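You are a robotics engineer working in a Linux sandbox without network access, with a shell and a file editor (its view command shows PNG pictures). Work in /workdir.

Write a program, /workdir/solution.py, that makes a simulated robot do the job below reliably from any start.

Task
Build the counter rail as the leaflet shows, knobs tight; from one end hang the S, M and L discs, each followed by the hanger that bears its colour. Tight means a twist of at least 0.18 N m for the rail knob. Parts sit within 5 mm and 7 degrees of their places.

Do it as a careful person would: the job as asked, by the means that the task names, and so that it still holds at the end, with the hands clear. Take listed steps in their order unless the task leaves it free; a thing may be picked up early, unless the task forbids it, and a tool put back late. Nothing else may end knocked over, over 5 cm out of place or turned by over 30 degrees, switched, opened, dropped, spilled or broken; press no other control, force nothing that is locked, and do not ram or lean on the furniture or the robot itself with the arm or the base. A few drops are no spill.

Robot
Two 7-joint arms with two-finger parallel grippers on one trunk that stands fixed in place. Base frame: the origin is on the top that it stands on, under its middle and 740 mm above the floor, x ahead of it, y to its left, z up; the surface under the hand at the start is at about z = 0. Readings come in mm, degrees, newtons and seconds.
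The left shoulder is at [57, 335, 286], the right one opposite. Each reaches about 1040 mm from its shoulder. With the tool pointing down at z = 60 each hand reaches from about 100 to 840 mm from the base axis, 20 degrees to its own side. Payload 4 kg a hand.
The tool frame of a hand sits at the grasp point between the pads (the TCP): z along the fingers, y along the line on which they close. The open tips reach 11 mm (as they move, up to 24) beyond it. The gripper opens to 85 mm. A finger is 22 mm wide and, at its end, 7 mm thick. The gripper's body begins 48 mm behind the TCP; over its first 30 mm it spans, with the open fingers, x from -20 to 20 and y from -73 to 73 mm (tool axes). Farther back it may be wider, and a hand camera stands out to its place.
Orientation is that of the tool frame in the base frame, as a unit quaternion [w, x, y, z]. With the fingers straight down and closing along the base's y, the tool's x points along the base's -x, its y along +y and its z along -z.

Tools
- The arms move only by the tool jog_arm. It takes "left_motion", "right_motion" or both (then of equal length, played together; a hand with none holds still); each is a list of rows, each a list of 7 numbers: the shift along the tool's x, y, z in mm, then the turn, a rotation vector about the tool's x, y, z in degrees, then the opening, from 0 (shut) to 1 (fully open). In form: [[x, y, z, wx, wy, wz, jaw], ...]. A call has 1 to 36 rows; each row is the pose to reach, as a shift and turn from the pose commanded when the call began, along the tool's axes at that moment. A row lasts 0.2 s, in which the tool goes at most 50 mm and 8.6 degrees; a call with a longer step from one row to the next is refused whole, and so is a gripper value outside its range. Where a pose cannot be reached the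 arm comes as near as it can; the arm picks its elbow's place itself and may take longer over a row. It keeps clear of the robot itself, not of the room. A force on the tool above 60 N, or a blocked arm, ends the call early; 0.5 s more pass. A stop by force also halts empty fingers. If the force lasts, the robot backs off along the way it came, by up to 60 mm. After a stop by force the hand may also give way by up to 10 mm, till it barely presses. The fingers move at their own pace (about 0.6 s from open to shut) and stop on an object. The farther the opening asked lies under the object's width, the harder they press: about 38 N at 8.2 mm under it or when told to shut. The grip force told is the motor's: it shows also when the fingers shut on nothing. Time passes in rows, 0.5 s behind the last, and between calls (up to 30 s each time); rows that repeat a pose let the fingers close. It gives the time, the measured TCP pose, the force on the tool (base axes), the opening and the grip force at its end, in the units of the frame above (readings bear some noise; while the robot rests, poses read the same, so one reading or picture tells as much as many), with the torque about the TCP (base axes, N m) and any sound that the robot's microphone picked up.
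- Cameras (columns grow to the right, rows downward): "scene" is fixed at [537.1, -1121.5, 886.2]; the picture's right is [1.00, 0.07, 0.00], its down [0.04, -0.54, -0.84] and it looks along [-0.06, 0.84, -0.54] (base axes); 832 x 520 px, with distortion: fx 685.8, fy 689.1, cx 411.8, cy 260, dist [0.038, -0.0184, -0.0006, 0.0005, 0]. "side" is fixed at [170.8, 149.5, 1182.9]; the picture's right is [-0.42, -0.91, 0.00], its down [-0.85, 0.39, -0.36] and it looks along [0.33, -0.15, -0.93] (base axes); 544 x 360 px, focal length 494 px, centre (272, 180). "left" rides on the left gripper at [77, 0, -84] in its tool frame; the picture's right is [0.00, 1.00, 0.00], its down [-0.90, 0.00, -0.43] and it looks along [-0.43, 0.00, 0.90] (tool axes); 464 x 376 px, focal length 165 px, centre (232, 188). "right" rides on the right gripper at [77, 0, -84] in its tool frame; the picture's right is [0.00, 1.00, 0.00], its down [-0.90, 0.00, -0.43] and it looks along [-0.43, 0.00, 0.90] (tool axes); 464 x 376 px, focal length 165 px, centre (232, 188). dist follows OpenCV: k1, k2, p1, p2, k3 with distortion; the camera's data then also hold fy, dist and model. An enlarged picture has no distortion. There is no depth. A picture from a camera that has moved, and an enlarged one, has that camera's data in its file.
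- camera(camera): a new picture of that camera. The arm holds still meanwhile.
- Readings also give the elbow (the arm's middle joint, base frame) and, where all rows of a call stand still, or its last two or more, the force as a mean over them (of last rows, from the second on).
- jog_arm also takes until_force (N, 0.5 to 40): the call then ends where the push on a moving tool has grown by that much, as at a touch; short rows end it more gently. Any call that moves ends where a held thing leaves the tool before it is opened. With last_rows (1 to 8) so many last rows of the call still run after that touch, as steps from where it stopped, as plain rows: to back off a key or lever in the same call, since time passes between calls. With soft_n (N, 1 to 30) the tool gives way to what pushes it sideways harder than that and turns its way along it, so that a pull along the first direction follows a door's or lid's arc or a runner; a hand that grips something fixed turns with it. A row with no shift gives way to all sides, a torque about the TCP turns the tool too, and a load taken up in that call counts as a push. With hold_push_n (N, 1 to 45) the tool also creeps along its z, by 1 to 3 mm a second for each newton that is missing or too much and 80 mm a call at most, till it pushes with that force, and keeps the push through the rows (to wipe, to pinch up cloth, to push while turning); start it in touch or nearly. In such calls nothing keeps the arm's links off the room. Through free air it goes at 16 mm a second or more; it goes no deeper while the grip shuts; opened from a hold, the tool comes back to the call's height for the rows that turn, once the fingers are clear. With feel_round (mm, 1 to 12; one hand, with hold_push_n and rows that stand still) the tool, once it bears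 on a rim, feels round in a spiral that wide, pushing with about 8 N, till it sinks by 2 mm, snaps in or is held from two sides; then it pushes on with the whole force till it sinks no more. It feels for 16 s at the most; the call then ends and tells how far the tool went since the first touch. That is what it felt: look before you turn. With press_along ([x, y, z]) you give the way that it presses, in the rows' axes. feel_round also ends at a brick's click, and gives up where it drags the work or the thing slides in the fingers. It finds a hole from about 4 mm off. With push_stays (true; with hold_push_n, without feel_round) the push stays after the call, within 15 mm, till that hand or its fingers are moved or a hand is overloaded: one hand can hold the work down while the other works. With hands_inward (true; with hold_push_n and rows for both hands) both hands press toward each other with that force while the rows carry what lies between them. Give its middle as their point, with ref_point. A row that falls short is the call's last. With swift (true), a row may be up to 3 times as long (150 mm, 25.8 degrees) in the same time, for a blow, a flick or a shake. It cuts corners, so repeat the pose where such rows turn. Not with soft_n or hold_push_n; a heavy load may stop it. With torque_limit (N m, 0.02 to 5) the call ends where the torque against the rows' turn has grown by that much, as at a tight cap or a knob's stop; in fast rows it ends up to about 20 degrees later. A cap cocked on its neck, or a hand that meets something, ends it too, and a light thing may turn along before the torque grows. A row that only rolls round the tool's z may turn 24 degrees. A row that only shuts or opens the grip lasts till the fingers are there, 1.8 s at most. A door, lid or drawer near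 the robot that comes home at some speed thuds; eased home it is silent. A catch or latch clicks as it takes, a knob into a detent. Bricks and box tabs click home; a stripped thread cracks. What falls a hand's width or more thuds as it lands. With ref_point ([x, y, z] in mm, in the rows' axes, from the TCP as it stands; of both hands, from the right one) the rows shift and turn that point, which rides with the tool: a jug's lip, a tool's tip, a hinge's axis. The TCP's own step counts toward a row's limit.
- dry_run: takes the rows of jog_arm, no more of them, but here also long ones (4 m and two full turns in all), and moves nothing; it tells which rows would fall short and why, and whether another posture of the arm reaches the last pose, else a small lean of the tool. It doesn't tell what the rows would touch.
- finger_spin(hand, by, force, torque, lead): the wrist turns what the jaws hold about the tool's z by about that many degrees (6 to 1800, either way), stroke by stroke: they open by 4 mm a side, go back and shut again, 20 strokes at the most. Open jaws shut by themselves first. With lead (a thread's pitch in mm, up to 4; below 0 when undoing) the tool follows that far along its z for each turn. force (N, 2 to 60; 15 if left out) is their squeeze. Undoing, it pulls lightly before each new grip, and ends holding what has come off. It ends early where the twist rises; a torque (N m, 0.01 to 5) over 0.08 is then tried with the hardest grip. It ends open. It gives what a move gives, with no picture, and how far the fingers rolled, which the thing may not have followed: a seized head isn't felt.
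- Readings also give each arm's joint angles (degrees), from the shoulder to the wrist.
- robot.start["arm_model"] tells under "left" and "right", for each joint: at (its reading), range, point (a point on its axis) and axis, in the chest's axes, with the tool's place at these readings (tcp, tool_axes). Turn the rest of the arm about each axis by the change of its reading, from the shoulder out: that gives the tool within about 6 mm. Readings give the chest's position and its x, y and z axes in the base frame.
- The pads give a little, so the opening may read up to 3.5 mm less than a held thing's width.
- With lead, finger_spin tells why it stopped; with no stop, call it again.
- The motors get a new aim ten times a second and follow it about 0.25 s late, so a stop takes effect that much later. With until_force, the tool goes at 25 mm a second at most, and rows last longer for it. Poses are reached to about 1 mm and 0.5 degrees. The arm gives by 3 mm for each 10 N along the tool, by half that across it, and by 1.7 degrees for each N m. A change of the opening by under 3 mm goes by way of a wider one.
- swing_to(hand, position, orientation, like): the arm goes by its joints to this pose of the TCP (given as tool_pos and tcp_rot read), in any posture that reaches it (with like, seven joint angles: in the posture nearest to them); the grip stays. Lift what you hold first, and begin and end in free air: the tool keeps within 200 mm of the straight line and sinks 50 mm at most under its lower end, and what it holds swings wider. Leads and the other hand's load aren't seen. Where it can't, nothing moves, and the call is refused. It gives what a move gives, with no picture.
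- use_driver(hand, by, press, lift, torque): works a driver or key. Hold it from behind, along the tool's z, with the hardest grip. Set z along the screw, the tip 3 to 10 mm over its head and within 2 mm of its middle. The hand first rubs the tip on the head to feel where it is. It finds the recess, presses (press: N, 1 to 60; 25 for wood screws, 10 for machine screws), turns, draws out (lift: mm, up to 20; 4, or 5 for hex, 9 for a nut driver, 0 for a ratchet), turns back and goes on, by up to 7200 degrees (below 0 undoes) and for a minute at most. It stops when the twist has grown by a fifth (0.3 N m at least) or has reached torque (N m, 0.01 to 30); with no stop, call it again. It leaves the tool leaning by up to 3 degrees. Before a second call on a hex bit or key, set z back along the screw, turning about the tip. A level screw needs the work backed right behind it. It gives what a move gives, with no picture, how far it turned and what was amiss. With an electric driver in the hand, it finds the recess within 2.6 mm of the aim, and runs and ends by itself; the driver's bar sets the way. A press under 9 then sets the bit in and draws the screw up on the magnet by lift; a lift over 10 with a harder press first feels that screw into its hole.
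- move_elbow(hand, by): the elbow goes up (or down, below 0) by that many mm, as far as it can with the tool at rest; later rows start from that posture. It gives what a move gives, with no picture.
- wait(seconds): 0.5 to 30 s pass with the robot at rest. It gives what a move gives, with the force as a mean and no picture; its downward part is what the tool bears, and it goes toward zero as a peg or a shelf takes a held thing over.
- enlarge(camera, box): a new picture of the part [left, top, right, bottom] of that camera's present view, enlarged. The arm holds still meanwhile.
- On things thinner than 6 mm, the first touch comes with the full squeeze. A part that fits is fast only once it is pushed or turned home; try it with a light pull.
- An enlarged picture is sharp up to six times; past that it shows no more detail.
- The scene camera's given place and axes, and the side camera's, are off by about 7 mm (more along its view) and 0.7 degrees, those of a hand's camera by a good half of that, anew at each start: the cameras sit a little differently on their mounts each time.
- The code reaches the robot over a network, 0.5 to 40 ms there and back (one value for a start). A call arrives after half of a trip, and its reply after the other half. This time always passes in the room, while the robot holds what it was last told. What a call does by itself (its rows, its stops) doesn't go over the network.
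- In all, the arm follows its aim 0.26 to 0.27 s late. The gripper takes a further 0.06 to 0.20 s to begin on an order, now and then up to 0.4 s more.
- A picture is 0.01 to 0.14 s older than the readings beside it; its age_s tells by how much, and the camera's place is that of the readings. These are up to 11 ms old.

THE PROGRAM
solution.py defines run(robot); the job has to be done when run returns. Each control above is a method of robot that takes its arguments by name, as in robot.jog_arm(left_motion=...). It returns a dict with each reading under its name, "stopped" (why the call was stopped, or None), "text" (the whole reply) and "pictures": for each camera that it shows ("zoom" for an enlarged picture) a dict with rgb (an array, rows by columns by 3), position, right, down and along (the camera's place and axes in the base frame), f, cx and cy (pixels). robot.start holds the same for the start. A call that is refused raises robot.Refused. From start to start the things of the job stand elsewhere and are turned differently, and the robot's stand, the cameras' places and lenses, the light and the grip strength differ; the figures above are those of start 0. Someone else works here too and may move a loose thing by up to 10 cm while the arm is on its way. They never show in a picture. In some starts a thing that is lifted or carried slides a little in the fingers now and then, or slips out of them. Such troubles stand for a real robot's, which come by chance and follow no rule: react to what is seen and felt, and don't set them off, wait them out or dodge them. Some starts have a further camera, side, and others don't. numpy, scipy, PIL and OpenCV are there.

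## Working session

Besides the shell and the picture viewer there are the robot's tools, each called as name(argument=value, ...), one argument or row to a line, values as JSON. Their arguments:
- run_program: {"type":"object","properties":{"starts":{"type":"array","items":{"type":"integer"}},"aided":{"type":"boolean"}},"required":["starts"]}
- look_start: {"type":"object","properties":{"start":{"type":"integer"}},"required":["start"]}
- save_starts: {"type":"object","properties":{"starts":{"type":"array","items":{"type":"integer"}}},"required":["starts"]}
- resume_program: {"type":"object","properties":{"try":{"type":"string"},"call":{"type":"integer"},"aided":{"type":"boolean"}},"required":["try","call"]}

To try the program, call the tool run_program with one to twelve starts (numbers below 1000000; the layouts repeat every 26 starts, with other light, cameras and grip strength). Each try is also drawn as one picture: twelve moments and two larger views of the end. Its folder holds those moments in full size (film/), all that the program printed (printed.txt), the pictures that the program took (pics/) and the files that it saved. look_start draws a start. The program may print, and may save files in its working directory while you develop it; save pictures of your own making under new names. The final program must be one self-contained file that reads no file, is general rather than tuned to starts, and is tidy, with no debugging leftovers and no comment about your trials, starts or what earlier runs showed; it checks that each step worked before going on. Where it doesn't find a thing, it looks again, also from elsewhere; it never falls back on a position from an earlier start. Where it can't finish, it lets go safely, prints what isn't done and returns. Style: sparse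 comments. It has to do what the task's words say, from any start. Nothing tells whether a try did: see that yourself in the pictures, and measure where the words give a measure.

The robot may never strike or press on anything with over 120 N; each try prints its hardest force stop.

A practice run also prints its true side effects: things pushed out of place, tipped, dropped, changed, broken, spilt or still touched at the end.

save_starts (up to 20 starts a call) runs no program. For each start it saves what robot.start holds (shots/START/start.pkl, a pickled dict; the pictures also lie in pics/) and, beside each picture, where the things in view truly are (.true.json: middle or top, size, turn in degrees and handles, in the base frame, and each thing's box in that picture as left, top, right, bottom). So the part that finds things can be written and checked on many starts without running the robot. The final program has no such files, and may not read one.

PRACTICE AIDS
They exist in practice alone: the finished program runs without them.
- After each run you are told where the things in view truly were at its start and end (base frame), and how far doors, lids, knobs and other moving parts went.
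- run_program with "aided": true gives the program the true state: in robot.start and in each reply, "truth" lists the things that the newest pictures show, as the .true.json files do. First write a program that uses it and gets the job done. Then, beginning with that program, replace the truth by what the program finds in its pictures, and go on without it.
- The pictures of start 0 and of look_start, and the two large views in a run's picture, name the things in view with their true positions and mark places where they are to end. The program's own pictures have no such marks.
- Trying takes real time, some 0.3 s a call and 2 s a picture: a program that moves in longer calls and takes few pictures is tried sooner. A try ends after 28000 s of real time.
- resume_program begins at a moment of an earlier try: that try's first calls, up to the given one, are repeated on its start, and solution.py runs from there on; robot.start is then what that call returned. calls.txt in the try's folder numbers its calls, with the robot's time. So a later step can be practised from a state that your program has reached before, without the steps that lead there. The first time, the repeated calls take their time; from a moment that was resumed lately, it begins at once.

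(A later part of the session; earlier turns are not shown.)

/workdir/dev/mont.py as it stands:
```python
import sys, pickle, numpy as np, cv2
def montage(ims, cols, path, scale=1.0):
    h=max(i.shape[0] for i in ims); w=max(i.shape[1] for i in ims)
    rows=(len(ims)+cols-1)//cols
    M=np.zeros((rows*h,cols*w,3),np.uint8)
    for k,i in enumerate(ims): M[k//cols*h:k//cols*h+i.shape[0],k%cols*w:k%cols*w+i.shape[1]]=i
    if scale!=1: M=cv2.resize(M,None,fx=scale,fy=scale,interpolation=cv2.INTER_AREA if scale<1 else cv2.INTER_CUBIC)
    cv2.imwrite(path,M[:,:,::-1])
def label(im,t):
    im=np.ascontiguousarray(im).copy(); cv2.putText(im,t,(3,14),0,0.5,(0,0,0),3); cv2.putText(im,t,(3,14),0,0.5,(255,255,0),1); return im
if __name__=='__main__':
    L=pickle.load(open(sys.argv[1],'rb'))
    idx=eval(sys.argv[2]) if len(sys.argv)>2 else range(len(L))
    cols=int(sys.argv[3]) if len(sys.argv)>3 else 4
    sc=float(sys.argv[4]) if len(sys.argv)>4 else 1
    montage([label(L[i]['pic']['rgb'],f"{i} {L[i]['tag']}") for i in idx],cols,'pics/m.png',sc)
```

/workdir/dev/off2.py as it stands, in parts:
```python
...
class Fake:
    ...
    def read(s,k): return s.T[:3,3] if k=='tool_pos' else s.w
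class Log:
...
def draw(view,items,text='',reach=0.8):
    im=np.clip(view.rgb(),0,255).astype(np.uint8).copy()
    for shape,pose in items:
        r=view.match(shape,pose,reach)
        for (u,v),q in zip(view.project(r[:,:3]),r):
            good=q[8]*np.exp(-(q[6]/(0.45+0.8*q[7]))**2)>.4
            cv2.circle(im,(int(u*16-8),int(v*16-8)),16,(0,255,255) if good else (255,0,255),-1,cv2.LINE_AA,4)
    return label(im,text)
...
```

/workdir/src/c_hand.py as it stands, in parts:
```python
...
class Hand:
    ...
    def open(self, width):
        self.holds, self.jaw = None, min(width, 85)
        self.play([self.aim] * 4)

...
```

run_program(
  starts=[8,15,17,18,19,20,21,2,11,16],
  aided=true,
)

```text
start 8: the program ran to its end; ended at 495 s after 395 calls; force stops 0; side effects: disc large on the floor; picture: runs/025_start8/film.png
truly, at the start (base frame, mm): rail upright middle [629.0, 290.0, 117.0], turned 45.0 degrees; rail upright middle [693.0, 354.0, 117.0], turned 45.0 degrees; notched bar middle [580.0, -57.0, 29.0], turned 45.0 degrees; yellow size disc middle [774.0, 293.0, 48.0], turned 45.0 degrees; small child hanger middle [266.0, -215.0, 86.0], turned 45.0 degrees; green size disc middle [697.0, 216.0, 48.0], turned 45.0 degrees; medium child hanger middle [227.0, -254.0, 86.0], turned 45.0 degrees; red size disc middle [735.0, 255.0, 48.0], turned 45.0 degrees; large child hanger middle [304.0, -176.0, 86.0], turned 45.0 degrees; rail knob middle [774.0, 145.0, 25.0], turned 45.0 degrees; rail knob middle [838.0, 209.0, 25.0], turned 45.0 degrees; rail foot middle [488.0, 35.0, 26.0], turned 45.0 degrees; rail board middle [502.0, 21.0, 32.0], turned 45.0 degrees
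truly, at the end (base frame, mm): rail upright middle [353.0, -99.0, 121.0], turned 45.0 degrees; rail upright middle [622.0, 170.0, 121.0], turned -45.0 degrees; notched bar middle [488.0, 35.0, 205.0], turned 45.0 degrees; yellow size disc middle [774.0, 293.0, 48.0], turned 45.0 degrees; small child hanger middle [321.0, -133.0, 129.0], turned 45.0 degrees; green size disc middle [497.0, 43.0, 209.0], turned 45.0 degrees; medium child hanger middle [227.0, -254.0, 86.0], turned 45.0 degrees; red size disc middle [1168.0, -183.0, -703.0], turned 45.0 degrees; large child hanger middle [328.0, -82.0, 115.0], turned 42.0 degrees; rail knob middle [701.0, 28.0, 25.0], turned -50.0 degrees; rail knob middle [804.0, 163.0, 25.0], turned -105.0 degrees; rail board middle [502.0, 21.0, 32.0], turned 45.0 degrees; rail foot middle [488.0, 35.0, 26.0], turned 45.0 degrees; rail leaflet middle [274.0, 226.0, 133.0], turned 39.0 degrees

start 15: the program ran to its end; ended at 943 s after 751 calls; force stops 0; side effects: none; picture: runs/025_start15/film.png
truly, at the start (base frame, mm): rail upright middle [629.0, 290.0, 117.0], turned 45.0 degrees; rail upright middle [693.0, 353.0, 117.0], turned 45.0 degrees; notched bar middle [580.0, -57.0, 29.0], turned 45.0 degrees; yellow size disc middle [774.0, 293.0, 48.0], turned 45.0 degrees; small child hanger middle [266.0, -215.0, 86.0], turned 45.0 degrees; green size disc middle [697.0, 216.0, 48.0], turned 45.0 degrees; medium child hanger middle [227.0, -254.0, 86.0], turned 45.0 degrees; red size disc middle [735.0, 254.0, 48.0], turned 45.0 degrees; large child hanger middle [304.0, -176.0, 86.0], turned 45.0 degrees; rail knob middle [774.0, 145.0, 25.0], turned 45.0 degrees; rail knob middle [838.0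, 208.0, 25.0], turned 45.0 degrees; rail foot middle [488.0, 35.0, 26.0], turned 45.0 degrees; rail board middle [502.0, 21.0, 32.0], turned 45.0 degrees
truly, at the end (base frame, mm): rail upright middle [557.0, 205.0, 117.0], turned 47.0 degrees; rail upright middle [482.0, 151.0, 35.0], turned -43.0 degrees; notched bar middle [521.0, -142.0, 29.0], turned 47.0 degrees; yellow size disc middle [702.0, 214.0, 48.0], turned 47.0 degrees; small child hanger middle [210.0, -314.0, 86.0], turned 47.0 degrees; green size disc middle [670.0, 93.0, 49.0], turned 45.0 degrees; medium child hanger middle [173.0, -354.0, 86.0], turned 47.0 degrees; red size disc middle [608.0, 17.0, 29.0], turned -43.0 degrees; large child hanger middle [248.0, -273.0, 86.0], turned 47.0 degrees; rail knob middle [708.0, 66.0, 25.0], turned 47.0 degrees; rail knob middle [641.0, 95.0, 25.0], turned -32.0 degrees; rail leaflet middle [296.0, 240.0, 133.0], turned 42.0 degrees

start 17: the program ran to its end; ended at 165 s after 105 calls; force stops 0; side effects: none; picture: runs/025_start17/film.png
truly, at the start (base frame, mm): rail upright middle [629.0, 290.0, 117.0], turned 45.0 degrees; rail upright middle [693.0, 353.0, 117.0], turned 45.0 degrees; notched bar middle [580.0, -57.0, 29.0], turned 45.0 degrees; yellow size disc middle [774.0, 293.0, 48.0], turned 45.0 degrees; small child hanger middle [266.0, -215.0, 86.0], turned 45.0 degrees; green size disc middle [697.0, 216.0, 48.0], turned 45.0 degrees; medium child hanger middle [227.0, -254.0, 86.0], turned 45.0 degrees; red size disc middle [735.0, 254.0, 48.0], turned 45.0 degrees; large child hanger middle [304.0, -176.0, 86.0], turned 45.0 degrees; rail knob middle [774.0, 145.0, 25.0], turned 45.0 degrees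; rail knob middle [838.0, 208.0, 25.0], turned 45.0 degrees; rail foot middle [488.0, 35.0, 26.0], turned 45.0 degrees; rail board middle [502.0, 21.0, 32.0], turned 45.0 degrees
truly, at the end (base frame, mm): rail upright middle [383.0, -52.0, 49.0], turned -7.0 degrees; rail upright middle [613.0, 178.0, 138.0], turned -45.0 degrees; notched bar middle [580.0, -57.0, 29.0], turned 45.0 degrees; yellow size disc middle [774.0, 293.0, 48.0], turned 45.0 degrees; small child hanger middle [266.0, -215.0, 86.0], turned 45.0 degrees; green size disc middle [697.0, 216.0, 48.0], turned 45.0 degrees; medium child hanger middle [227.0, -254.0, 86.0], turned 45.0 degrees; red size disc middle [735.0, 254.0, 48.0], turned 45.0 degrees; large child hanger middle [304.0, -176.0, 86.0], turned 45.0 degrees; rail knob middle [774.0, 145.0, 25.0], turned 45.0 degrees; rail knob middle [838.0, 208.0, 25.0], turned 45.0 degrees; rail foot middle [488.0, 35.0, 26.0], turned 45.0 degrees; rail board middle [502.0, 21.0, 32.0], turned 45.0 degrees; rail leaflet middle [229.0, 181.0, 133.0], turned 54.0 degrees

start 18: the program ran to its end; ended at 502 s after 390 calls; force stops 0; side effects: rail knob0 on the floor; rail knob1 on the floor; picture: runs/025_start18/film.png
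truly, at the start (base frame, mm): rail upright middle [629.0, 290.0, 117.0], turned 45.0 degrees; rail upright middle [693.0, 353.0, 117.0], turned 45.0 degrees; notched bar middle [580.0, -57.0, 29.0], turned 45.0 degrees; yellow size disc middle [774.0, 293.0, 48.0], turned 45.0 degrees; small child hanger middle [266.0, -215.0, 86.0], turned 45.0 degrees; green size disc middle [697.0, 216.0, 48.0], turned 45.0 degrees; medium child hanger middle [227.0, -254.0, 86.0], turned 45.0 degrees; red size disc middle [735.0, 254.0, 48.0], turned 45.0 degrees; large child hanger middle [304.0, -176.0, 86.0], turned 45.0 degrees; rail knob middle [774.0, 145.0, 25.0], turned 45.0 degrees; rail knob middle [838.0, 208.0, 25.0], turned 45.0 degrees; rail foot middle [488.0, 35.0, 26.0], turned 45.0 degrees; rail board middle [502.0, 21.0, 32.0], turned 45.0 degrees
truly, at the end (base frame, mm): rail upright middle [353.0, -99.0, 121.0], turned 45.0 degrees; rail upright middle [622.0, 170.0, 121.0], turned -45.0 degrees; notched bar middle [488.0, 36.0, 205.0], turned 45.0 degrees; yellow size disc middle [426.0, 215.0, 26.0], turned 130.0 degrees; small child hanger middle [268.0, -216.0, 86.0], turned 45.0 degrees; green size disc middle [696.0, 215.0, 48.0], turned 45.0 degrees; medium child hanger middle [227.0, -254.0, 86.0], turned 45.0 degrees; red size disc middle [691.0, 235.0, 49.0], turned 43.0 degrees; large child hanger middle [301.0, -173.0, 86.0], turned 45.0 degrees; rail knob middle [1213.0, -460.0, -726.0], turned 56.0 degrees; rail knob middle [1188.0, -356.0, -726.0], turned 56.0 degrees; rail foot middle [488.0, 35.0, 26.0], turned 45.0 degrees; rail board middle [502.0, 21.0, 32.0], turned 45.0 degrees

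start 19: the program ran to its end; ended at 544 s after 422 calls; force stops 0; side effects: none; picture: runs/025_start19/film.png
truly, at the start (base frame, mm): rail upright middle [629.0, 290.0, 117.0], turned 45.0 degrees; rail upright middle [693.0, 353.0, 117.0], turned 45.0 degrees; notched bar middle [580.0, -57.0, 29.0], turned 45.0 degrees; yellow size disc middle [774.0, 293.0, 48.0], turned 45.0 degrees; small child hanger middle [266.0, -215.0, 86.0], turned 45.0 degrees; green size disc middle [697.0, 216.0, 48.0], turned 45.0 degrees; medium child hanger middle [227.0, -254.0, 86.0], turned 45.0 degrees; red size disc middle [735.0, 254.0, 48.0], turned 45.0 degrees; large child hanger middle [304.0, -176.0, 86.0], turned 45.0 degrees; rail knob middle [774.0, 145.0, 25.0], turned 45.0 degrees; rail knob middle [838.0, 208.0, 25.0], turned 45.0 degrees; rail foot middle [488.0, 35.0, 26.0], turned 45.0 degrees; rail board middle [502.0, 21.0, 32.0], turned 45.0 degrees; white sample box right front ear middle [512.0, -94.0, -128.0], turned to -0.0 degrees (shut 90.0, open 0.0); rail leaflet middle [245.0, 179.0, 133.0], turned 42.0 degrees
truly, at the end (base frame, mm): rail upright middle [353.0, -99.0, 121.0], turned 45.0 degrees; rail upright middle [622.0, 170.0, 121.0], turned -46.0 degrees; notched bar middle [489.0, 35.0, 205.0], turned 45.0 degrees; yellow size disc middle [616.0, 194.0, 78.0], turned 48.0 degrees; small child hanger middle [323.0, -32.0, 40.0], turned -45.0 degrees; green size disc middle [697.0, 216.0, 48.0], turned 45.0 degrees; medium child hanger middle [227.0, -254.0, 86.0], turned 45.0 degrees; red size disc middle [542.0, 89.0, 202.0], turned 45.0 degrees; large child hanger middle [444.0, -64.0, 50.0],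 turned -170.0 degrees; rail knob middle [579.0, -11.0, 25.0], turned -101.0 degrees; rail knob middle [794.0, 214.0, 25.0], turned 38.0 degrees; rail foot middle [488.0, 35.0, 26.0], turned 45.0 degrees; rail board middle [502.0, 21.0, 32.0], turned 45.0 degrees; white sample box right side middle [599.0, -7.0, -128.0], turned to 0.0 degrees (shut 90.0, open 0.0)
truly, parts that move: white sample box right front ear turns from 90 (shut) to 0 (open) degrees: -0 at the start, -0 to -0 on the way, -0 at the end; white sample box right side turns from 90 (shut) to 0 (open) degrees: 0 at the start, 0 to 0 on the way, 0 at the end

start 20: the program ran to its end; ended at 163 s after 103 calls; force stops 0; side effects: none; picture: runs/025_start20/film.png
truly, at the start (base frame, mm): rail upright middle [594.0, 254.0, 117.0], turned 45.0 degrees; rail upright middle [658.0, 318.0, 117.0], turned 45.0 degrees; notched bar middle [544.0, -92.0, 29.0], turned 45.0 degrees; yellow size disc middle [739.0, 258.0, 48.0], turned 45.0 degrees; small child hanger middle [230.0, -251.0, 86.0], turned 45.0 degrees; green size disc middle [661.0, 180.0, 48.0], turned 45.0 degrees; medium child hanger middle [191.0, -290.0, 86.0], turned 45.0 degrees; red size disc middle [700.0, 219.0, 48.0], turned 45.0 degrees; large child hanger middle [269.0, -212.0, 86.0], turned 45.0 degrees; rail knob middle [739.0, 109.0, 25.0], turned 45.0 degrees; rail knob middle [803.0, 173.0, 25.0], turned 45.0 degrees; rail foot middle [453.0, 0.0, 26.0], turned 45.0 degrees; rail board middle [467.0, -14.0, 32.0], turned 45.0 degrees
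truly, at the end (base frame, mm): rail upright middle [594.0, 255.0, 117.0], turned 44.0 degrees; rail upright middle [549.0, 141.0, 49.0], turned -52.0 degrees; notched bar middle [544.0, -92.0, 29.0], turned 45.0 degrees; yellow size disc middle [739.0, 258.0, 48.0], turned 45.0 degrees; small child hanger middle [230.0, -251.0, 86.0], turned 45.0 degrees; green size disc middle [661.0, 180.0, 48.0], turned 44.0 degrees; medium child hanger middle [191.0, -289.0, 86.0], turned 45.0 degrees; red size disc middle [700.0, 219.0, 48.0], turned 45.0 degrees; large child hanger middle [269.0, -212.0, 86.0], turned 45.0 degrees; rail knob middle [739.0, 109.0, 25.0], turned 45.0 degrees; rail knob middle [803.0, 173.0, 25.0], turned 45.0 degrees; rail foot middle [453.0, 0.0, 26.0], turned 45.0 degrees; rail board middle [467.0, -14.0, 32.0], turned 45.0 degrees; rail leaflet middle [285.0, 256.0, 133.0], turned 51.0 degrees; white sample box back wall middle [549.0, 146.0, -128.0], turned to -0.0 degrees (shut 90.0, open 0.0); white sample box lid middle [633.0, 229.0, -128.0], turned to 0.0 degrees (shut 90.0, open 0.0)
truly, parts that move: white sample box lid turns from 90 (shut) to 0 (open) degrees: 0 at the start, 0 to 0 on the way, 0 at the end; white sample box back wall turns from 90 (shut) to 0 (open) degrees: -0 at the start, -0 to -0 on the way, -0 at the end; white sample box right lid wing turns from 90 (shut) to 0 (open) degrees: 0 at the start, 0 to 0 on the way, 0 at the end

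start 21: the program ran to its end; ended at 168 s after 104 calls; force stops 0; side effects: none; picture: runs/025_start21/film.png
truly, at the start (base frame, mm): rail upright middle [629.0, 290.0, 117.0], turned 45.0 degrees; rail upright middle [693.0, 353.0, 117.0], turned 45.0 degrees; notched bar middle [580.0, -57.0, 29.0], turned 45.0 degrees; yellow size disc middle [774.0, 293.0, 48.0], turned 45.0 degrees; small child hanger middle [266.0, -215.0, 86.0], turned 45.0 degrees; green size disc middle [697.0, 216.0, 48.0], turned 45.0 degrees; medium child hanger middle [227.0, -254.0, 86.0], turned 45.0 degrees; red size disc middle [735.0, 254.0, 48.0], turned 45.0 degrees; large child hanger middle [304.0, -176.0, 86.0], turned 45.0 degrees; rail knob middle [774.0, 145.0, 25.0], turned 45.0 degrees; rail knob middle [838.0, 208.0, 25.0], turned 45.0 degrees; rail foot middle [488.0, 35.0, 26.0], turned 45.0 degrees; rail board middle [502.0, 21.0, 32.0], turned 45.0 degrees; rail leaflet middle [268.0, 184.0, 133.0], turned 44.0 degrees
truly, at the end (base frame, mm): rail upright middle [384.0, -35.0, 49.0], turned 47.0 degrees; rail upright middle [663.0, 278.0, 117.0], turned 42.0 degrees; notched bar middle [580.0, -57.0, 29.0], turned 45.0 degrees; yellow size disc middle [774.0, 293.0, 48.0], turned 45.0 degrees; small child hanger middle [266.0, -215.0, 86.0], turned 45.0 degrees; green size disc middle [697.0, 216.0, 48.0], turned 45.0 degrees; medium child hanger middle [227.0, -254.0, 86.0], turned 45.0 degrees; red size disc middle [735.0, 254.0, 48.0], turned 45.0 degrees; large child hanger middle [304.0, -176.0, 86.0], turned 45.0 degrees; rail knob middle [774.0, 145.0, 25.0], turned 45.0 degrees; rail knob middle [838.0, 208.0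, 25.0], turned 45.0 degrees; rail foot middle [488.0, 35.0, 26.0], turned 45.0 degrees; rail board middle [502.0, 21.0, 32.0], turned 45.0 degrees; rail leaflet middle [268.0, 184.0, 133.0], turned 44.0 degrees

start 2: the program ran to its end; ended at 167 s after 105 calls; force stops 0; side effects: none; picture: runs/025_start2/film.png
truly, at the start (base frame, mm): rail upright middle [629.0, 290.0, 117.0], turned 45.0 degrees; rail upright middle [693.0, 354.0, 117.0], turned 45.0 degrees; notched bar middle [580.0, -57.0, 29.0], turned 45.0 degrees; yellow size disc middle [774.0, 293.0, 48.0], turned 45.0 degrees; small child hanger middle [266.0, -215.0, 86.0], turned 45.0 degrees; green size disc middle [697.0, 216.0, 48.0], turned 45.0 degrees; medium child hanger middle [227.0, -254.0, 86.0], turned 45.0 degrees; red size disc middle [735.0, 255.0, 48.0], turned 45.0 degrees; large child hanger middle [304.0, -176.0, 86.0], turned 45.0 degrees; rail knob middle [774.0, 145.0, 25.0], turned 45.0 degrees; rail knob middle [838.0, 209.0, 25.0], turned 45.0 degrees; rail foot middle [488.0, 35.0, 26.0], turned 45.0 degrees; rail board middle [502.0, 21.0, 32.0], turned 45.0 degrees
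truly, at the end (base frame, mm): rail upright middle [373.0, -25.0, 49.0], turned 46.0 degrees; rail upright middle [622.0, 170.0, 121.0], turned -45.0 degrees; notched bar middle [580.0, -57.0, 29.0], turned 45.0 degrees; yellow size disc middle [774.0, 293.0, 48.0], turned 45.0 degrees; small child hanger middle [266.0, -215.0, 86.0], turned 45.0 degrees; green size disc middle [697.0, 216.0, 48.0], turned 45.0 degrees; medium child hanger middle [227.0, -254.0, 86.0], turned 45.0 degrees; red size disc middle [735.0, 255.0, 48.0], turned 45.0 degrees; large child hanger middle [305.0, -176.0, 86.0], turned 45.0 degrees; rail knob middle [774.0, 145.0, 25.0], turned 45.0 degrees; rail knob middle [838.0, 209.0, 25.0], turned 45.0 degrees; rail foot middle [488.0, 35.0, 26.0], turned 45.0 degrees; rail board middle [502.0, 21.0, 32.0], turned 45.0 degrees; rail leaflet middle [263.0, 213.0, 133.0], turned 43.0 degrees

start 11: the program ran to its end; ended at 170 s after 104 calls; force stops 0; side effects: none; picture: runs/025_start11/film.png
truly, at the start (base frame, mm): rail upright middle [594.0, 255.0, 117.0], turned 45.0 degrees; rail upright middle [658.0, 318.0, 117.0], turned 45.0 degrees; notched bar middle [544.0, -92.0, 29.0], turned 45.0 degrees; yellow size disc middle [739.0, 258.0, 48.0], turned 45.0 degrees; small child hanger middle [230.0, -251.0, 86.0], turned 45.0 degrees; green size disc middle [661.0, 180.0, 48.0], turned 45.0 degrees; medium child hanger middle [191.0, -289.0, 86.0], turned 45.0 degrees; red size disc middle [700.0, 219.0, 48.0], turned 45.0 degrees; large child hanger middle [269.0, -212.0, 86.0], turned 45.0 degrees; rail knob middle [739.0, 110.0, 25.0], turned 45.0 degrees; rail knob middle [803.0, 173.0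, 25.0], turned 45.0 degrees; rail foot middle [453.0, 0.0, 26.0], turned 45.0 degrees; rail board middle [467.0, -14.0, 32.0], turned 45.0 degrees; rail leaflet middle [288.0, 245.0, 133.0], turned 41.0 degrees
truly, at the end (base frame, mm): rail upright middle [266.0, -142.0, 67.0], turned 85.0 degrees; rail upright middle [636.0, 264.0, 117.0], turned 53.0 degrees; notched bar middle [544.0, -92.0, 29.0], turned 45.0 degrees; yellow size disc middle [739.0, 258.0, 48.0], turned 45.0 degrees; small child hanger middle [230.0, -251.0, 86.0], turned 45.0 degrees; green size disc middle [661.0, 180.0, 48.0], turned 45.0 degrees; medium child hanger middle [191.0, -289.0, 86.0], turned 45.0 degrees; red size disc middle [700.0, 219.0, 48.0], turned 45.0 degrees; large child hanger middle [268.0, -213.0, 86.0], turned 45.0 degrees; rail knob middle [739.0, 110.0, 25.0], turned 45.0 degrees; rail knob middle [803.0, 173.0, 25.0], turned 45.0 degrees; rail foot middle [453.0, 0.0, 26.0], turned 45.0 degrees; rail board middle [467.0, -14.0, 32.0], turned 45.0 degrees; rail leaflet middle [288.0, 245.0, 133.0], turned 41.0 degrees

start 16: the program ran to its end; ended at 561 s after 430 calls; force stops 0; side effects: none; picture: runs/025_start16/film.png
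truly, at the start (base frame, mm): rail upright middle [629.0, 290.0, 117.0], turned 45.0 degrees; rail upright middle [693.0, 354.0, 117.0], turned 45.0 degrees; notched bar middle [580.0, -57.0, 29.0], turned 45.0 degrees; yellow size disc middle [774.0, 293.0, 48.0], turned 45.0 degrees; small child hanger middle [266.0, -215.0, 86.0], turned 45.0 degrees; green size disc middle [697.0, 216.0, 48.0], turned 45.0 degrees; medium child hanger middle [227.0, -254.0, 86.0], turned 45.0 degrees; red size disc middle [735.0, 255.0, 48.0], turned 45.0 degrees; large child hanger middle [304.0, -176.0, 86.0], turned 45.0 degrees; rail knob middle [774.0, 145.0, 25.0], turned 45.0 degrees; rail knob middle [838.0, 209.0, 25.0], turned 45.0 degrees; rail foot middle [488.0, 35.0, 26.0], turned 45.0 degrees; rail board middle [502.0, 21.0, 32.0], turned 45.0 degrees; rail leaflet middle [243.0, 179.0, 133.0], turned 45.0 degrees
truly, at the end (base frame, mm): rail upright middle [353.0, -99.0, 121.0], turned 45.0 degrees; rail upright middle [622.0, 170.0, 121.0], turned -46.0 degrees; notched bar middle [489.0, 35.0, 205.0], turned 45.0 degrees; yellow size disc middle [463.0, 212.0, 12.0], turned 135.0 degrees; small child hanger middle [260.0, -208.0, 86.0], turned 45.0 degrees; green size disc middle [697.0, 216.0, 48.0], turned 45.0 degrees; medium child hanger middle [227.0, -254.0, 86.0], turned 45.0 degrees; red size disc middle [541.0, 87.0, 202.0], turned 45.0 degrees; large child hanger middle [464.0, 165.0, 28.0], turned 135.0 degrees; rail knob middle [706.0, 163.0, 25.0], turned 51.0 degrees; rail knob middle [637.0, 128.0, 55.0], turned -4.0 degrees; rail board middle [502.0, 21.0, 32.0], turned 45.0 degrees; rail foot middle [488.0, 35.0, 26.0], turned 45.0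 degrees
```

```bash
cd /workdir; grep -v '^$' runs/025_start15/printed.txt | grep -v -e seek -e letters | cut -c1-170 | head -60; grep -v '^$' runs/025_start17/printed.txt | tail -5 | cut -c1-150; for s in 8 18 19 16; do echo == $s; grep -e FORCED -e inspect -e RSS -e stand -e vantage runs/025_start$s/printed.txt | cut -c1-150; done
```

```text
    61 choose  first upright [ 369.6   79.8  184.5  129.5 -124.5   -0.1] 0
   127 spot    first upright [370.   79.8 189.9   0.   -0.1  90.6] 0.73 pics 47-50
   132 spot    first upright [370.   80.1 189.9   0.4  -0.4  90.5] 0.76 pics 51-52
   138 feel    first upright [369.6  78.9 231.    0.1  -0.2  90.7] 0.69 pics 53-56
   148 feel    first upright [-190.     0.7  224.1    0.2   -0.6   89.5] 0.64 pics 57-60
   154 lower   first upright [-189.9   -0.8  220.3    0.2    0.    90. ] 0 25.30
   157 feel    first upright [-190.     0.   228.     0.1    0.2   89.6] 0.65 pics 61-64
   161 lower   first upright [-189.7   -1.1  220.8    0.1    0.2   90.1] 1 25.82
   166 lower   first upright [-190.3    0.9  221.1    0.1    0.2   90.1] 2 26.12
   170 lower   first upright [-192.     0.2  220.8   -0.1    0.1   90.3] 3 25.82
   175 lower   first upright [-191.2   -0.7  220.8    0.    -0.1   89.6] 4 25.82
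   177 feel    first upright [-191.4   -2.2  227.9    0.2   -0.3   89.3] 0.64 pics 65-68
   182 lower   first upright [-190.4   -2.   221.2    0.3    0.2   89.9] 5 26.22
   186 lower   first upright [-189.5   -1.   221.     0.3   -0.2   90.4] 6 26.02
   191 lower   first upright [-189.1    0.4  221.1    0.3   -0.2   90.4] 7 26.12
   195 lower   first upright [-192.2    1.8  221.     0.2   -0.3   89.9] 8 26.02
   198 feel    first upright [-191.6    1.4  228.2    0.4   -0.3   89.8] 0.64 pics 69-72
   202 lower   first upright [-192.2   -0.8  221.3    0.1   -0.6   89.8] 9 26.32
   206 lower   first upright [-191.5   -3.   221.4    0.2   -0.1   90.3] 10 26.42
   211 lower   first upright [-189.2   -3.   221.4    0.    -0.1   90.3] 11 26.42
   215 lower   first upright [-186.6    0.2  221.4    0.2   -0.1   89.8] 12 26.42
   218 feel    first upright [-187.1    0.7  227.7   -0.     0.1   89.4] 0.65 pics 73-76
   222 lower   first upright [-188.5    2.6  221.1    0.1    0.    90.4] 13 26.15
the first upright does not go in
   225 feel    first upright [-188.4    1.6  228.1    0.2   -0.2   90.4] 0.63 pics 77-80
   231 feel    first upright [-189.9    1.2  233.3   -0.1    0.3   89.8] 0.65 pics 81-84
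   236 lower   first upright [-190.1    0.7  221.3   -0.2    0.2   89.8] 0 26.33
   238 feel    first upright [-189.5   -0.1  228.6   -0.1    0.2   89.7] 0.64 pics 85-88
   243 lower   first upright [-189.8   -0.5  221.9    0.2   -0.2   90.1] 1 26.87
   247 lower   first upright [-190.3    1.1  221.6    0.2   -0.2   90.2] 2 26.57
   252 lower   first upright [-191.3    0.8  221.7    0.2   -0.2   90.2] 3 26.67
   256 lower   first upright [-191.2   -1.5  221.5    0.2   -0.2   89.7] 4 26.47
   259 feel    first upright [-191.1   -1.7  227.4    0.4   -0.3   89.7] 0.64 pics 89-92
   263 lower   first upright [-189.4   -1.6  221.    -0.1   -0.3   89.8] 5 26.01
   267 lower   first upright [-188.7   -0.6  220.9   -0.1   -0.3   90.2] 6 25.91
   272 lower   first upright [-188.3    0.3  220.8   -0.1   -0.3   90.4] 7 25.81
   276 lower   first upright [-191.4    2.2  221.1   -0.1   -0.3   89.8] 8 26.11
   279 feel    first upright [-191.5    2.7  229.3   -0.2   -0.2   89.8] 0.62 pics 93-96
   283 lower   first upright [-192.6   -0.1  221.8   -0.1   -0.2   89.8] 9 26.82
   287 lower   first upright [-191.3   -2.9  222.    -0.1   -0.2   90.3] 10 27.02
   292 lower   first upright [-189.    -2.   221.9   -0.2   -0.3   90.3] 11 26.92
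   297 lower   first upright [-186.7   -0.3  221.7   -0.1   -0.2   89.8] 12 26.72
   299 feel    first upright [-187.4    1.4  227.5   -0.2   -0.1   89.8] 0.65 pics 97-100
   303 lower   first upright [-189.1    1.5  220.5   -0.    -0.1   90.3] 13 25.52
the first upright does not go in
   306 feel    first upright [-188.2    1.9  228.3   -0.1   -0.3   90.2] 0.65 pics 101-104
   312 feel    first upright [-190.    -0.2  232.4    0.1   -0.4   90.3] 0.65 pics 105-108
   317 lower   first upright [-190.1   -0.   221.     0.1   -0.4   90.3] 0 26.02
   320 feel    first upright [-190.1    0.2  228.5   -0.1   -0.3   90.2] 0.65 pics 109-112
   323 lower   first upright [-189.3   -0.5  221.8    0.1   -0.2   90.2] 1 26.76
   328 lower   first upright [-190.5    1.2  221.6   -0.1   -0.3   90.2] 2 26.56
   333 lower   first upright [-191.1    0.6  221.8   -0.1   -0.3   90.2] 3 26.76
   337 lower   first upright [-191.3   -1.   221.8    0.    -0.3   89.7] 4 26.76
   340 feel    first upright [-191.3   -1.1  227.8    0.1   -0.5   89.9] 0.64 pics 113-116
   344 lower   first upright [-190.1   -1.5  221.     0.2    0.1   89.9] 5 26.03
   348 lower   first upright [-188.5   -1.   221.     0.2    0.1   90.4] 6 26.03
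   353 lower   first upright [-188.9    0.9  221.1    0.2    0.2   90.4] 7 26.13
   357 lower   first upright [-191.6    1.9  221.     0.2    0.1   89.9] 8 26.03
   360 feel    first upright [-191.3    2.2  228.2    0.2    0.    89.8] 0.63 pics 117-120
   364 lower   first upright [-192.2   -0.8  221.4    0.3   -0.1   89.8] 9 26.43
  File "solution.py", line 954, in seat
    (x, y), yaw = np.mean(tops, 0), np.degrees(np.arctan2(*(tops[1] - tops[0])[::-1]))
                                                            ~~~~^^^
IndexError: list index out of range
END 164.8 ['first upright', 'second upright', 'bar', 'first knob', 'second knob', 'yellow disc', 'green disc', 'red disc', 'yellow hanger', 'green han
== 8
FORCED DROP at [248.3 -71.5 294.6]
FORCED DROP at [ 365.2 -118.9  130.7]
FORCED DROP at [329.7 -20.  173. ]
FORCED DROP at [ -3.8   0.5 340.1]
FORCED DROP at [-215.1   15.3  416.2]
FORCED DROP at [-273.7   21.9  416.6]
   460 inspect None small child hanger [-238.7   -1.   129. ] 28 163 167
   460 inspect None green size disc [ 10.2  -0.9 209. ] 0 167 167
no vantage
no vantage
no vantage
no vantage
   460 inspect None red size disc [ 326.5 -635.1 -703. ] 180 167 167
   460 inspect None large child hanger [-206.2   27.3  116. ] 5 167 167
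no vantage
   480 inspect None rail knob [ 145.3 -155.8   25. ] 153 167 170
no vantage
no vantage
   495 inspect None rail knob [ 313.6 -133.1   25. ] 153 170 172
RSS 268 CPU 116
== 18
FORCED DROP at [185.5 -60.8 293.8]
FORCED DROP at [242.7 -26.1 293.4]
FORCED DROP at [ 85.1  17.6 325.3]
FORCED DROP at [299.2  19.5 303.4]
FORCED DROP at [-278.5    9.2  265.9]
FORCED DROP at [-333.1    8.8  266.5]
vantage left hand out of reach, approached as far as the arm can: row 3 (row 3: joint 6 at its end (1 is at the shoulder); short by 3.0 mm and 3.0 deg
   479 inspect None yellow size disc [ 83.6 171.   25.3] 81 163 166
   479 inspect None small child hanger [-332.8  -22.2   85.3] 2 166 166
   502 inspect None red size disc [285.2  -2.2  48.3] 40 166 170
   502 inspect None large child hanger [-279.   -15.1   85.3] 0 170 170
no vantage
no vantage
no vantage
no vantage
   502 inspect None rail knob [ 163.3 -862.8 -726.7] 120 170 170
no vantage
no vantage
no vantage
no vantage
   502 inspect None rail knob [ 219.1 -771.5 -726.7] 90 170 170
RSS 267 CPU 118
== 19
FORCED DROP at [ -2.  -29.  294.4]
FORCED DROP at [339.5 -83.3 273.1]
FORCED DROP at [212.1  25.  325.8]
FORCED DROP at [-151.2   27.9  416.3]
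FORCED DROP at [-214.1   36.9  416.4]
   457 inspect None yellow size disc [202.6  21.9  77.9] 5 163 163
   480 inspect None small child hanger [-165.1   67.    43.9] 78 163 167
   480 inspect None red size disc [ 76.1  -0.1 201.9] 0 167 167
   500 inspect None large child hanger [-85.1   1.3 223.9] 86 167 171
   526 inspect None rail knob [ 31.6 -97.   24.9] 90 171 175
no vantage
   544 inspect None rail knob [342.7 -89.8  24.9] 0 175 178
RSS 266 CPU 117
== 16
FORCED DROP at [247.8 -71.3 294.2]
FORCED DROP at [206.3  -6.6 292.7]
FORCED DROP at [ 75.1   0.3 310.2]
FORCED DROP at [113.4  23.  340.4]
FORCED DROP at [-129.7   31.6  415.6]
FORCED DROP at [-333.1    7.7  309.6]
   494 inspect None yellow size disc [106.3 141.5  12.2] 89 163 167
   494 inspect None small child hanger [-333.6  -11.    85.2] 2 167 167
   494 inspect None red size disc [ 73.7  -1.3 201.2] 0 167 167
   515 inspect None large child hanger [73.  82.8 35.2] 74 167 171
   537 inspect None rail knob [244.1 -64.3  24.2] 0 171 175
   560 inspect None rail knob [170.5 -40.3  54.2] 153 175 179
RSS 267 CPU 116
```

View /workdir/runs/025_start15/film.png

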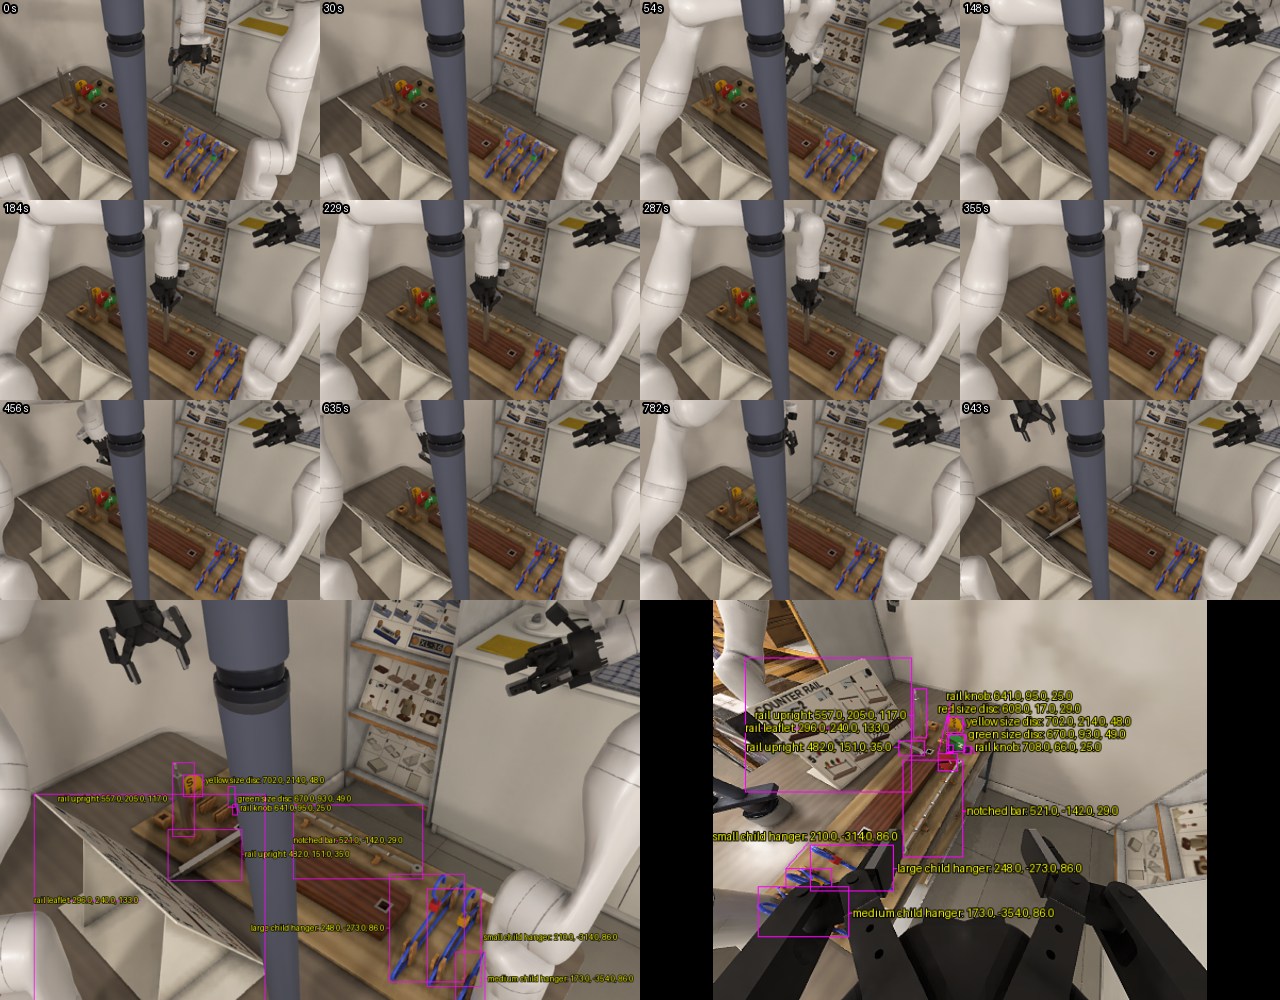

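```bash
cd /workdir && grep -e seek runs/025_start15/printed.txt | head -3 | cut -c1-100;  grep -e seek runs/024_start15/printed.txt | head -3 | cut -c1-100; cat > dev/multi.py <<'EOF'
exec(open('/workdir/dev/off2.py').read())
ims=[]
for run,idx in eval(sys.argv[1]):
    G=Log(run)
    for i in idx: ims.append(draw(G[i],[],f'{run[9:]}:{i}'))
montage(ims,int(sys.argv[2]),'pics/m.png',float(sys.argv[3]))
EOF
python dev/multi.py "[('025_start8',range(167,172)),('025_start19',range(171,178)),('025_start16',range(171,179))]" 5 0.65
```

```text
    61 seek    bar [   0.  -130.5   28.7   -3.5   -0.1    0. ] 0.66
    61 seek    first upright [369.6  79.9 190.3   0.1   0.4  92.3] 0.61
    61 seek    second upright [ 284.9   83.2  189.2   -0.1    0.4 -122.8] 0.37
    60 seek    bar [  -0.  -130.5   28.8   -3.1   -0.     0. ] 0.67
    60 seek    first upright [369.8  80.1 190.1  -0.2   0.2   2.8] 0.60
    60 seek    second upright [279.8  79.9 190.8  -0.7   0.  179.6] 0.59
```

View /workdir/pics/m.png

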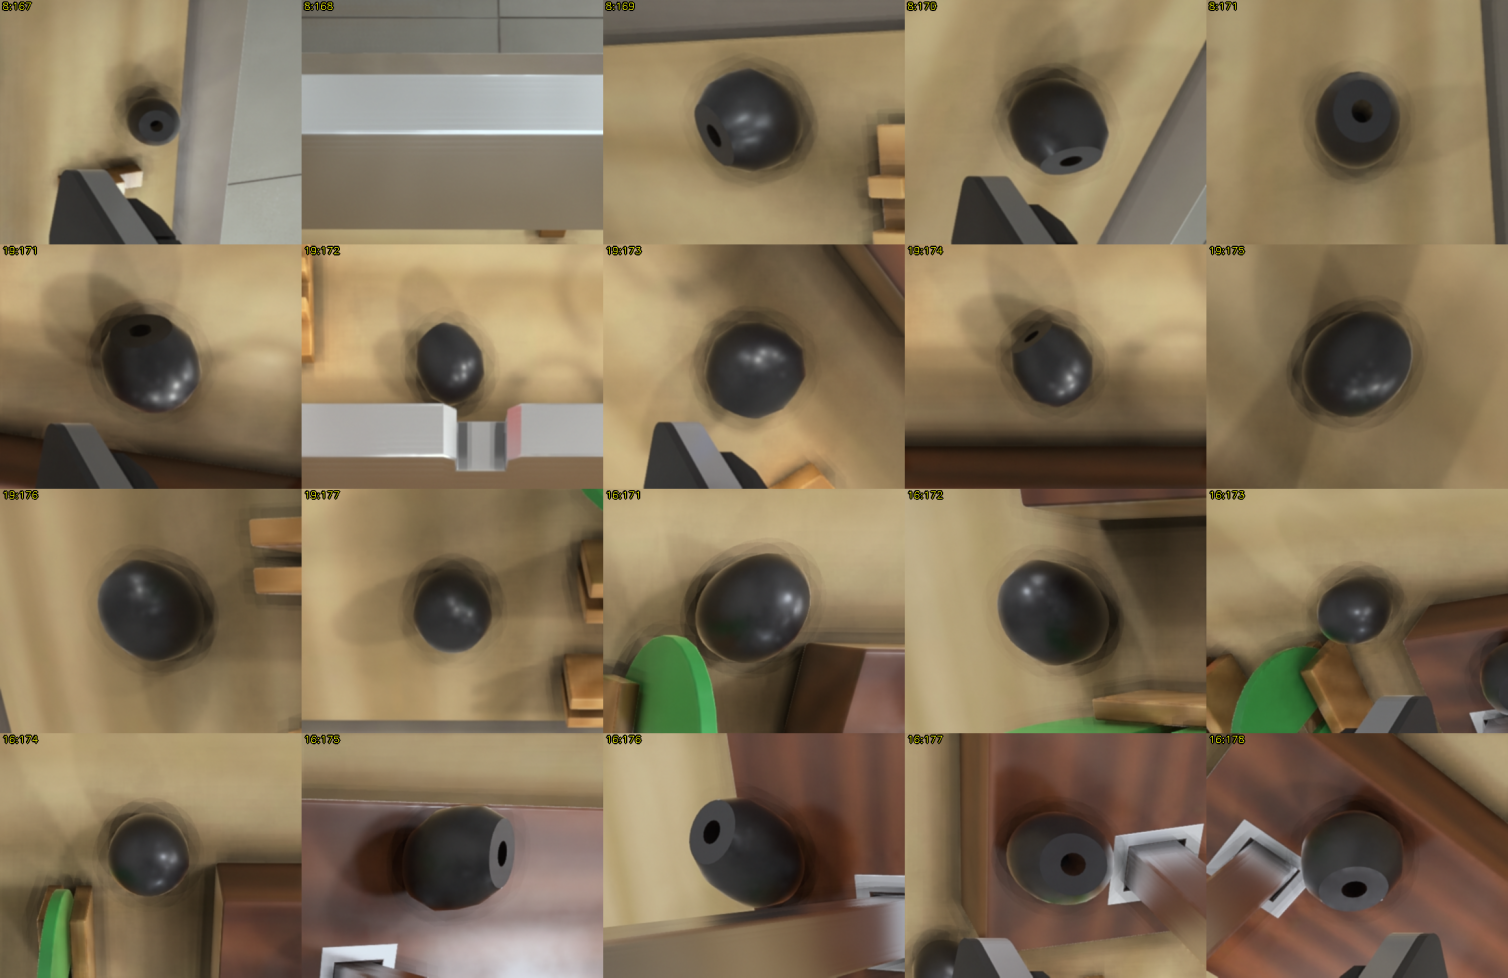

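```bash
cd /workdir && python dev/multi.py "[('025_start19',range(130,163,2))]" 5 0.65
```

```text
(no output)
```

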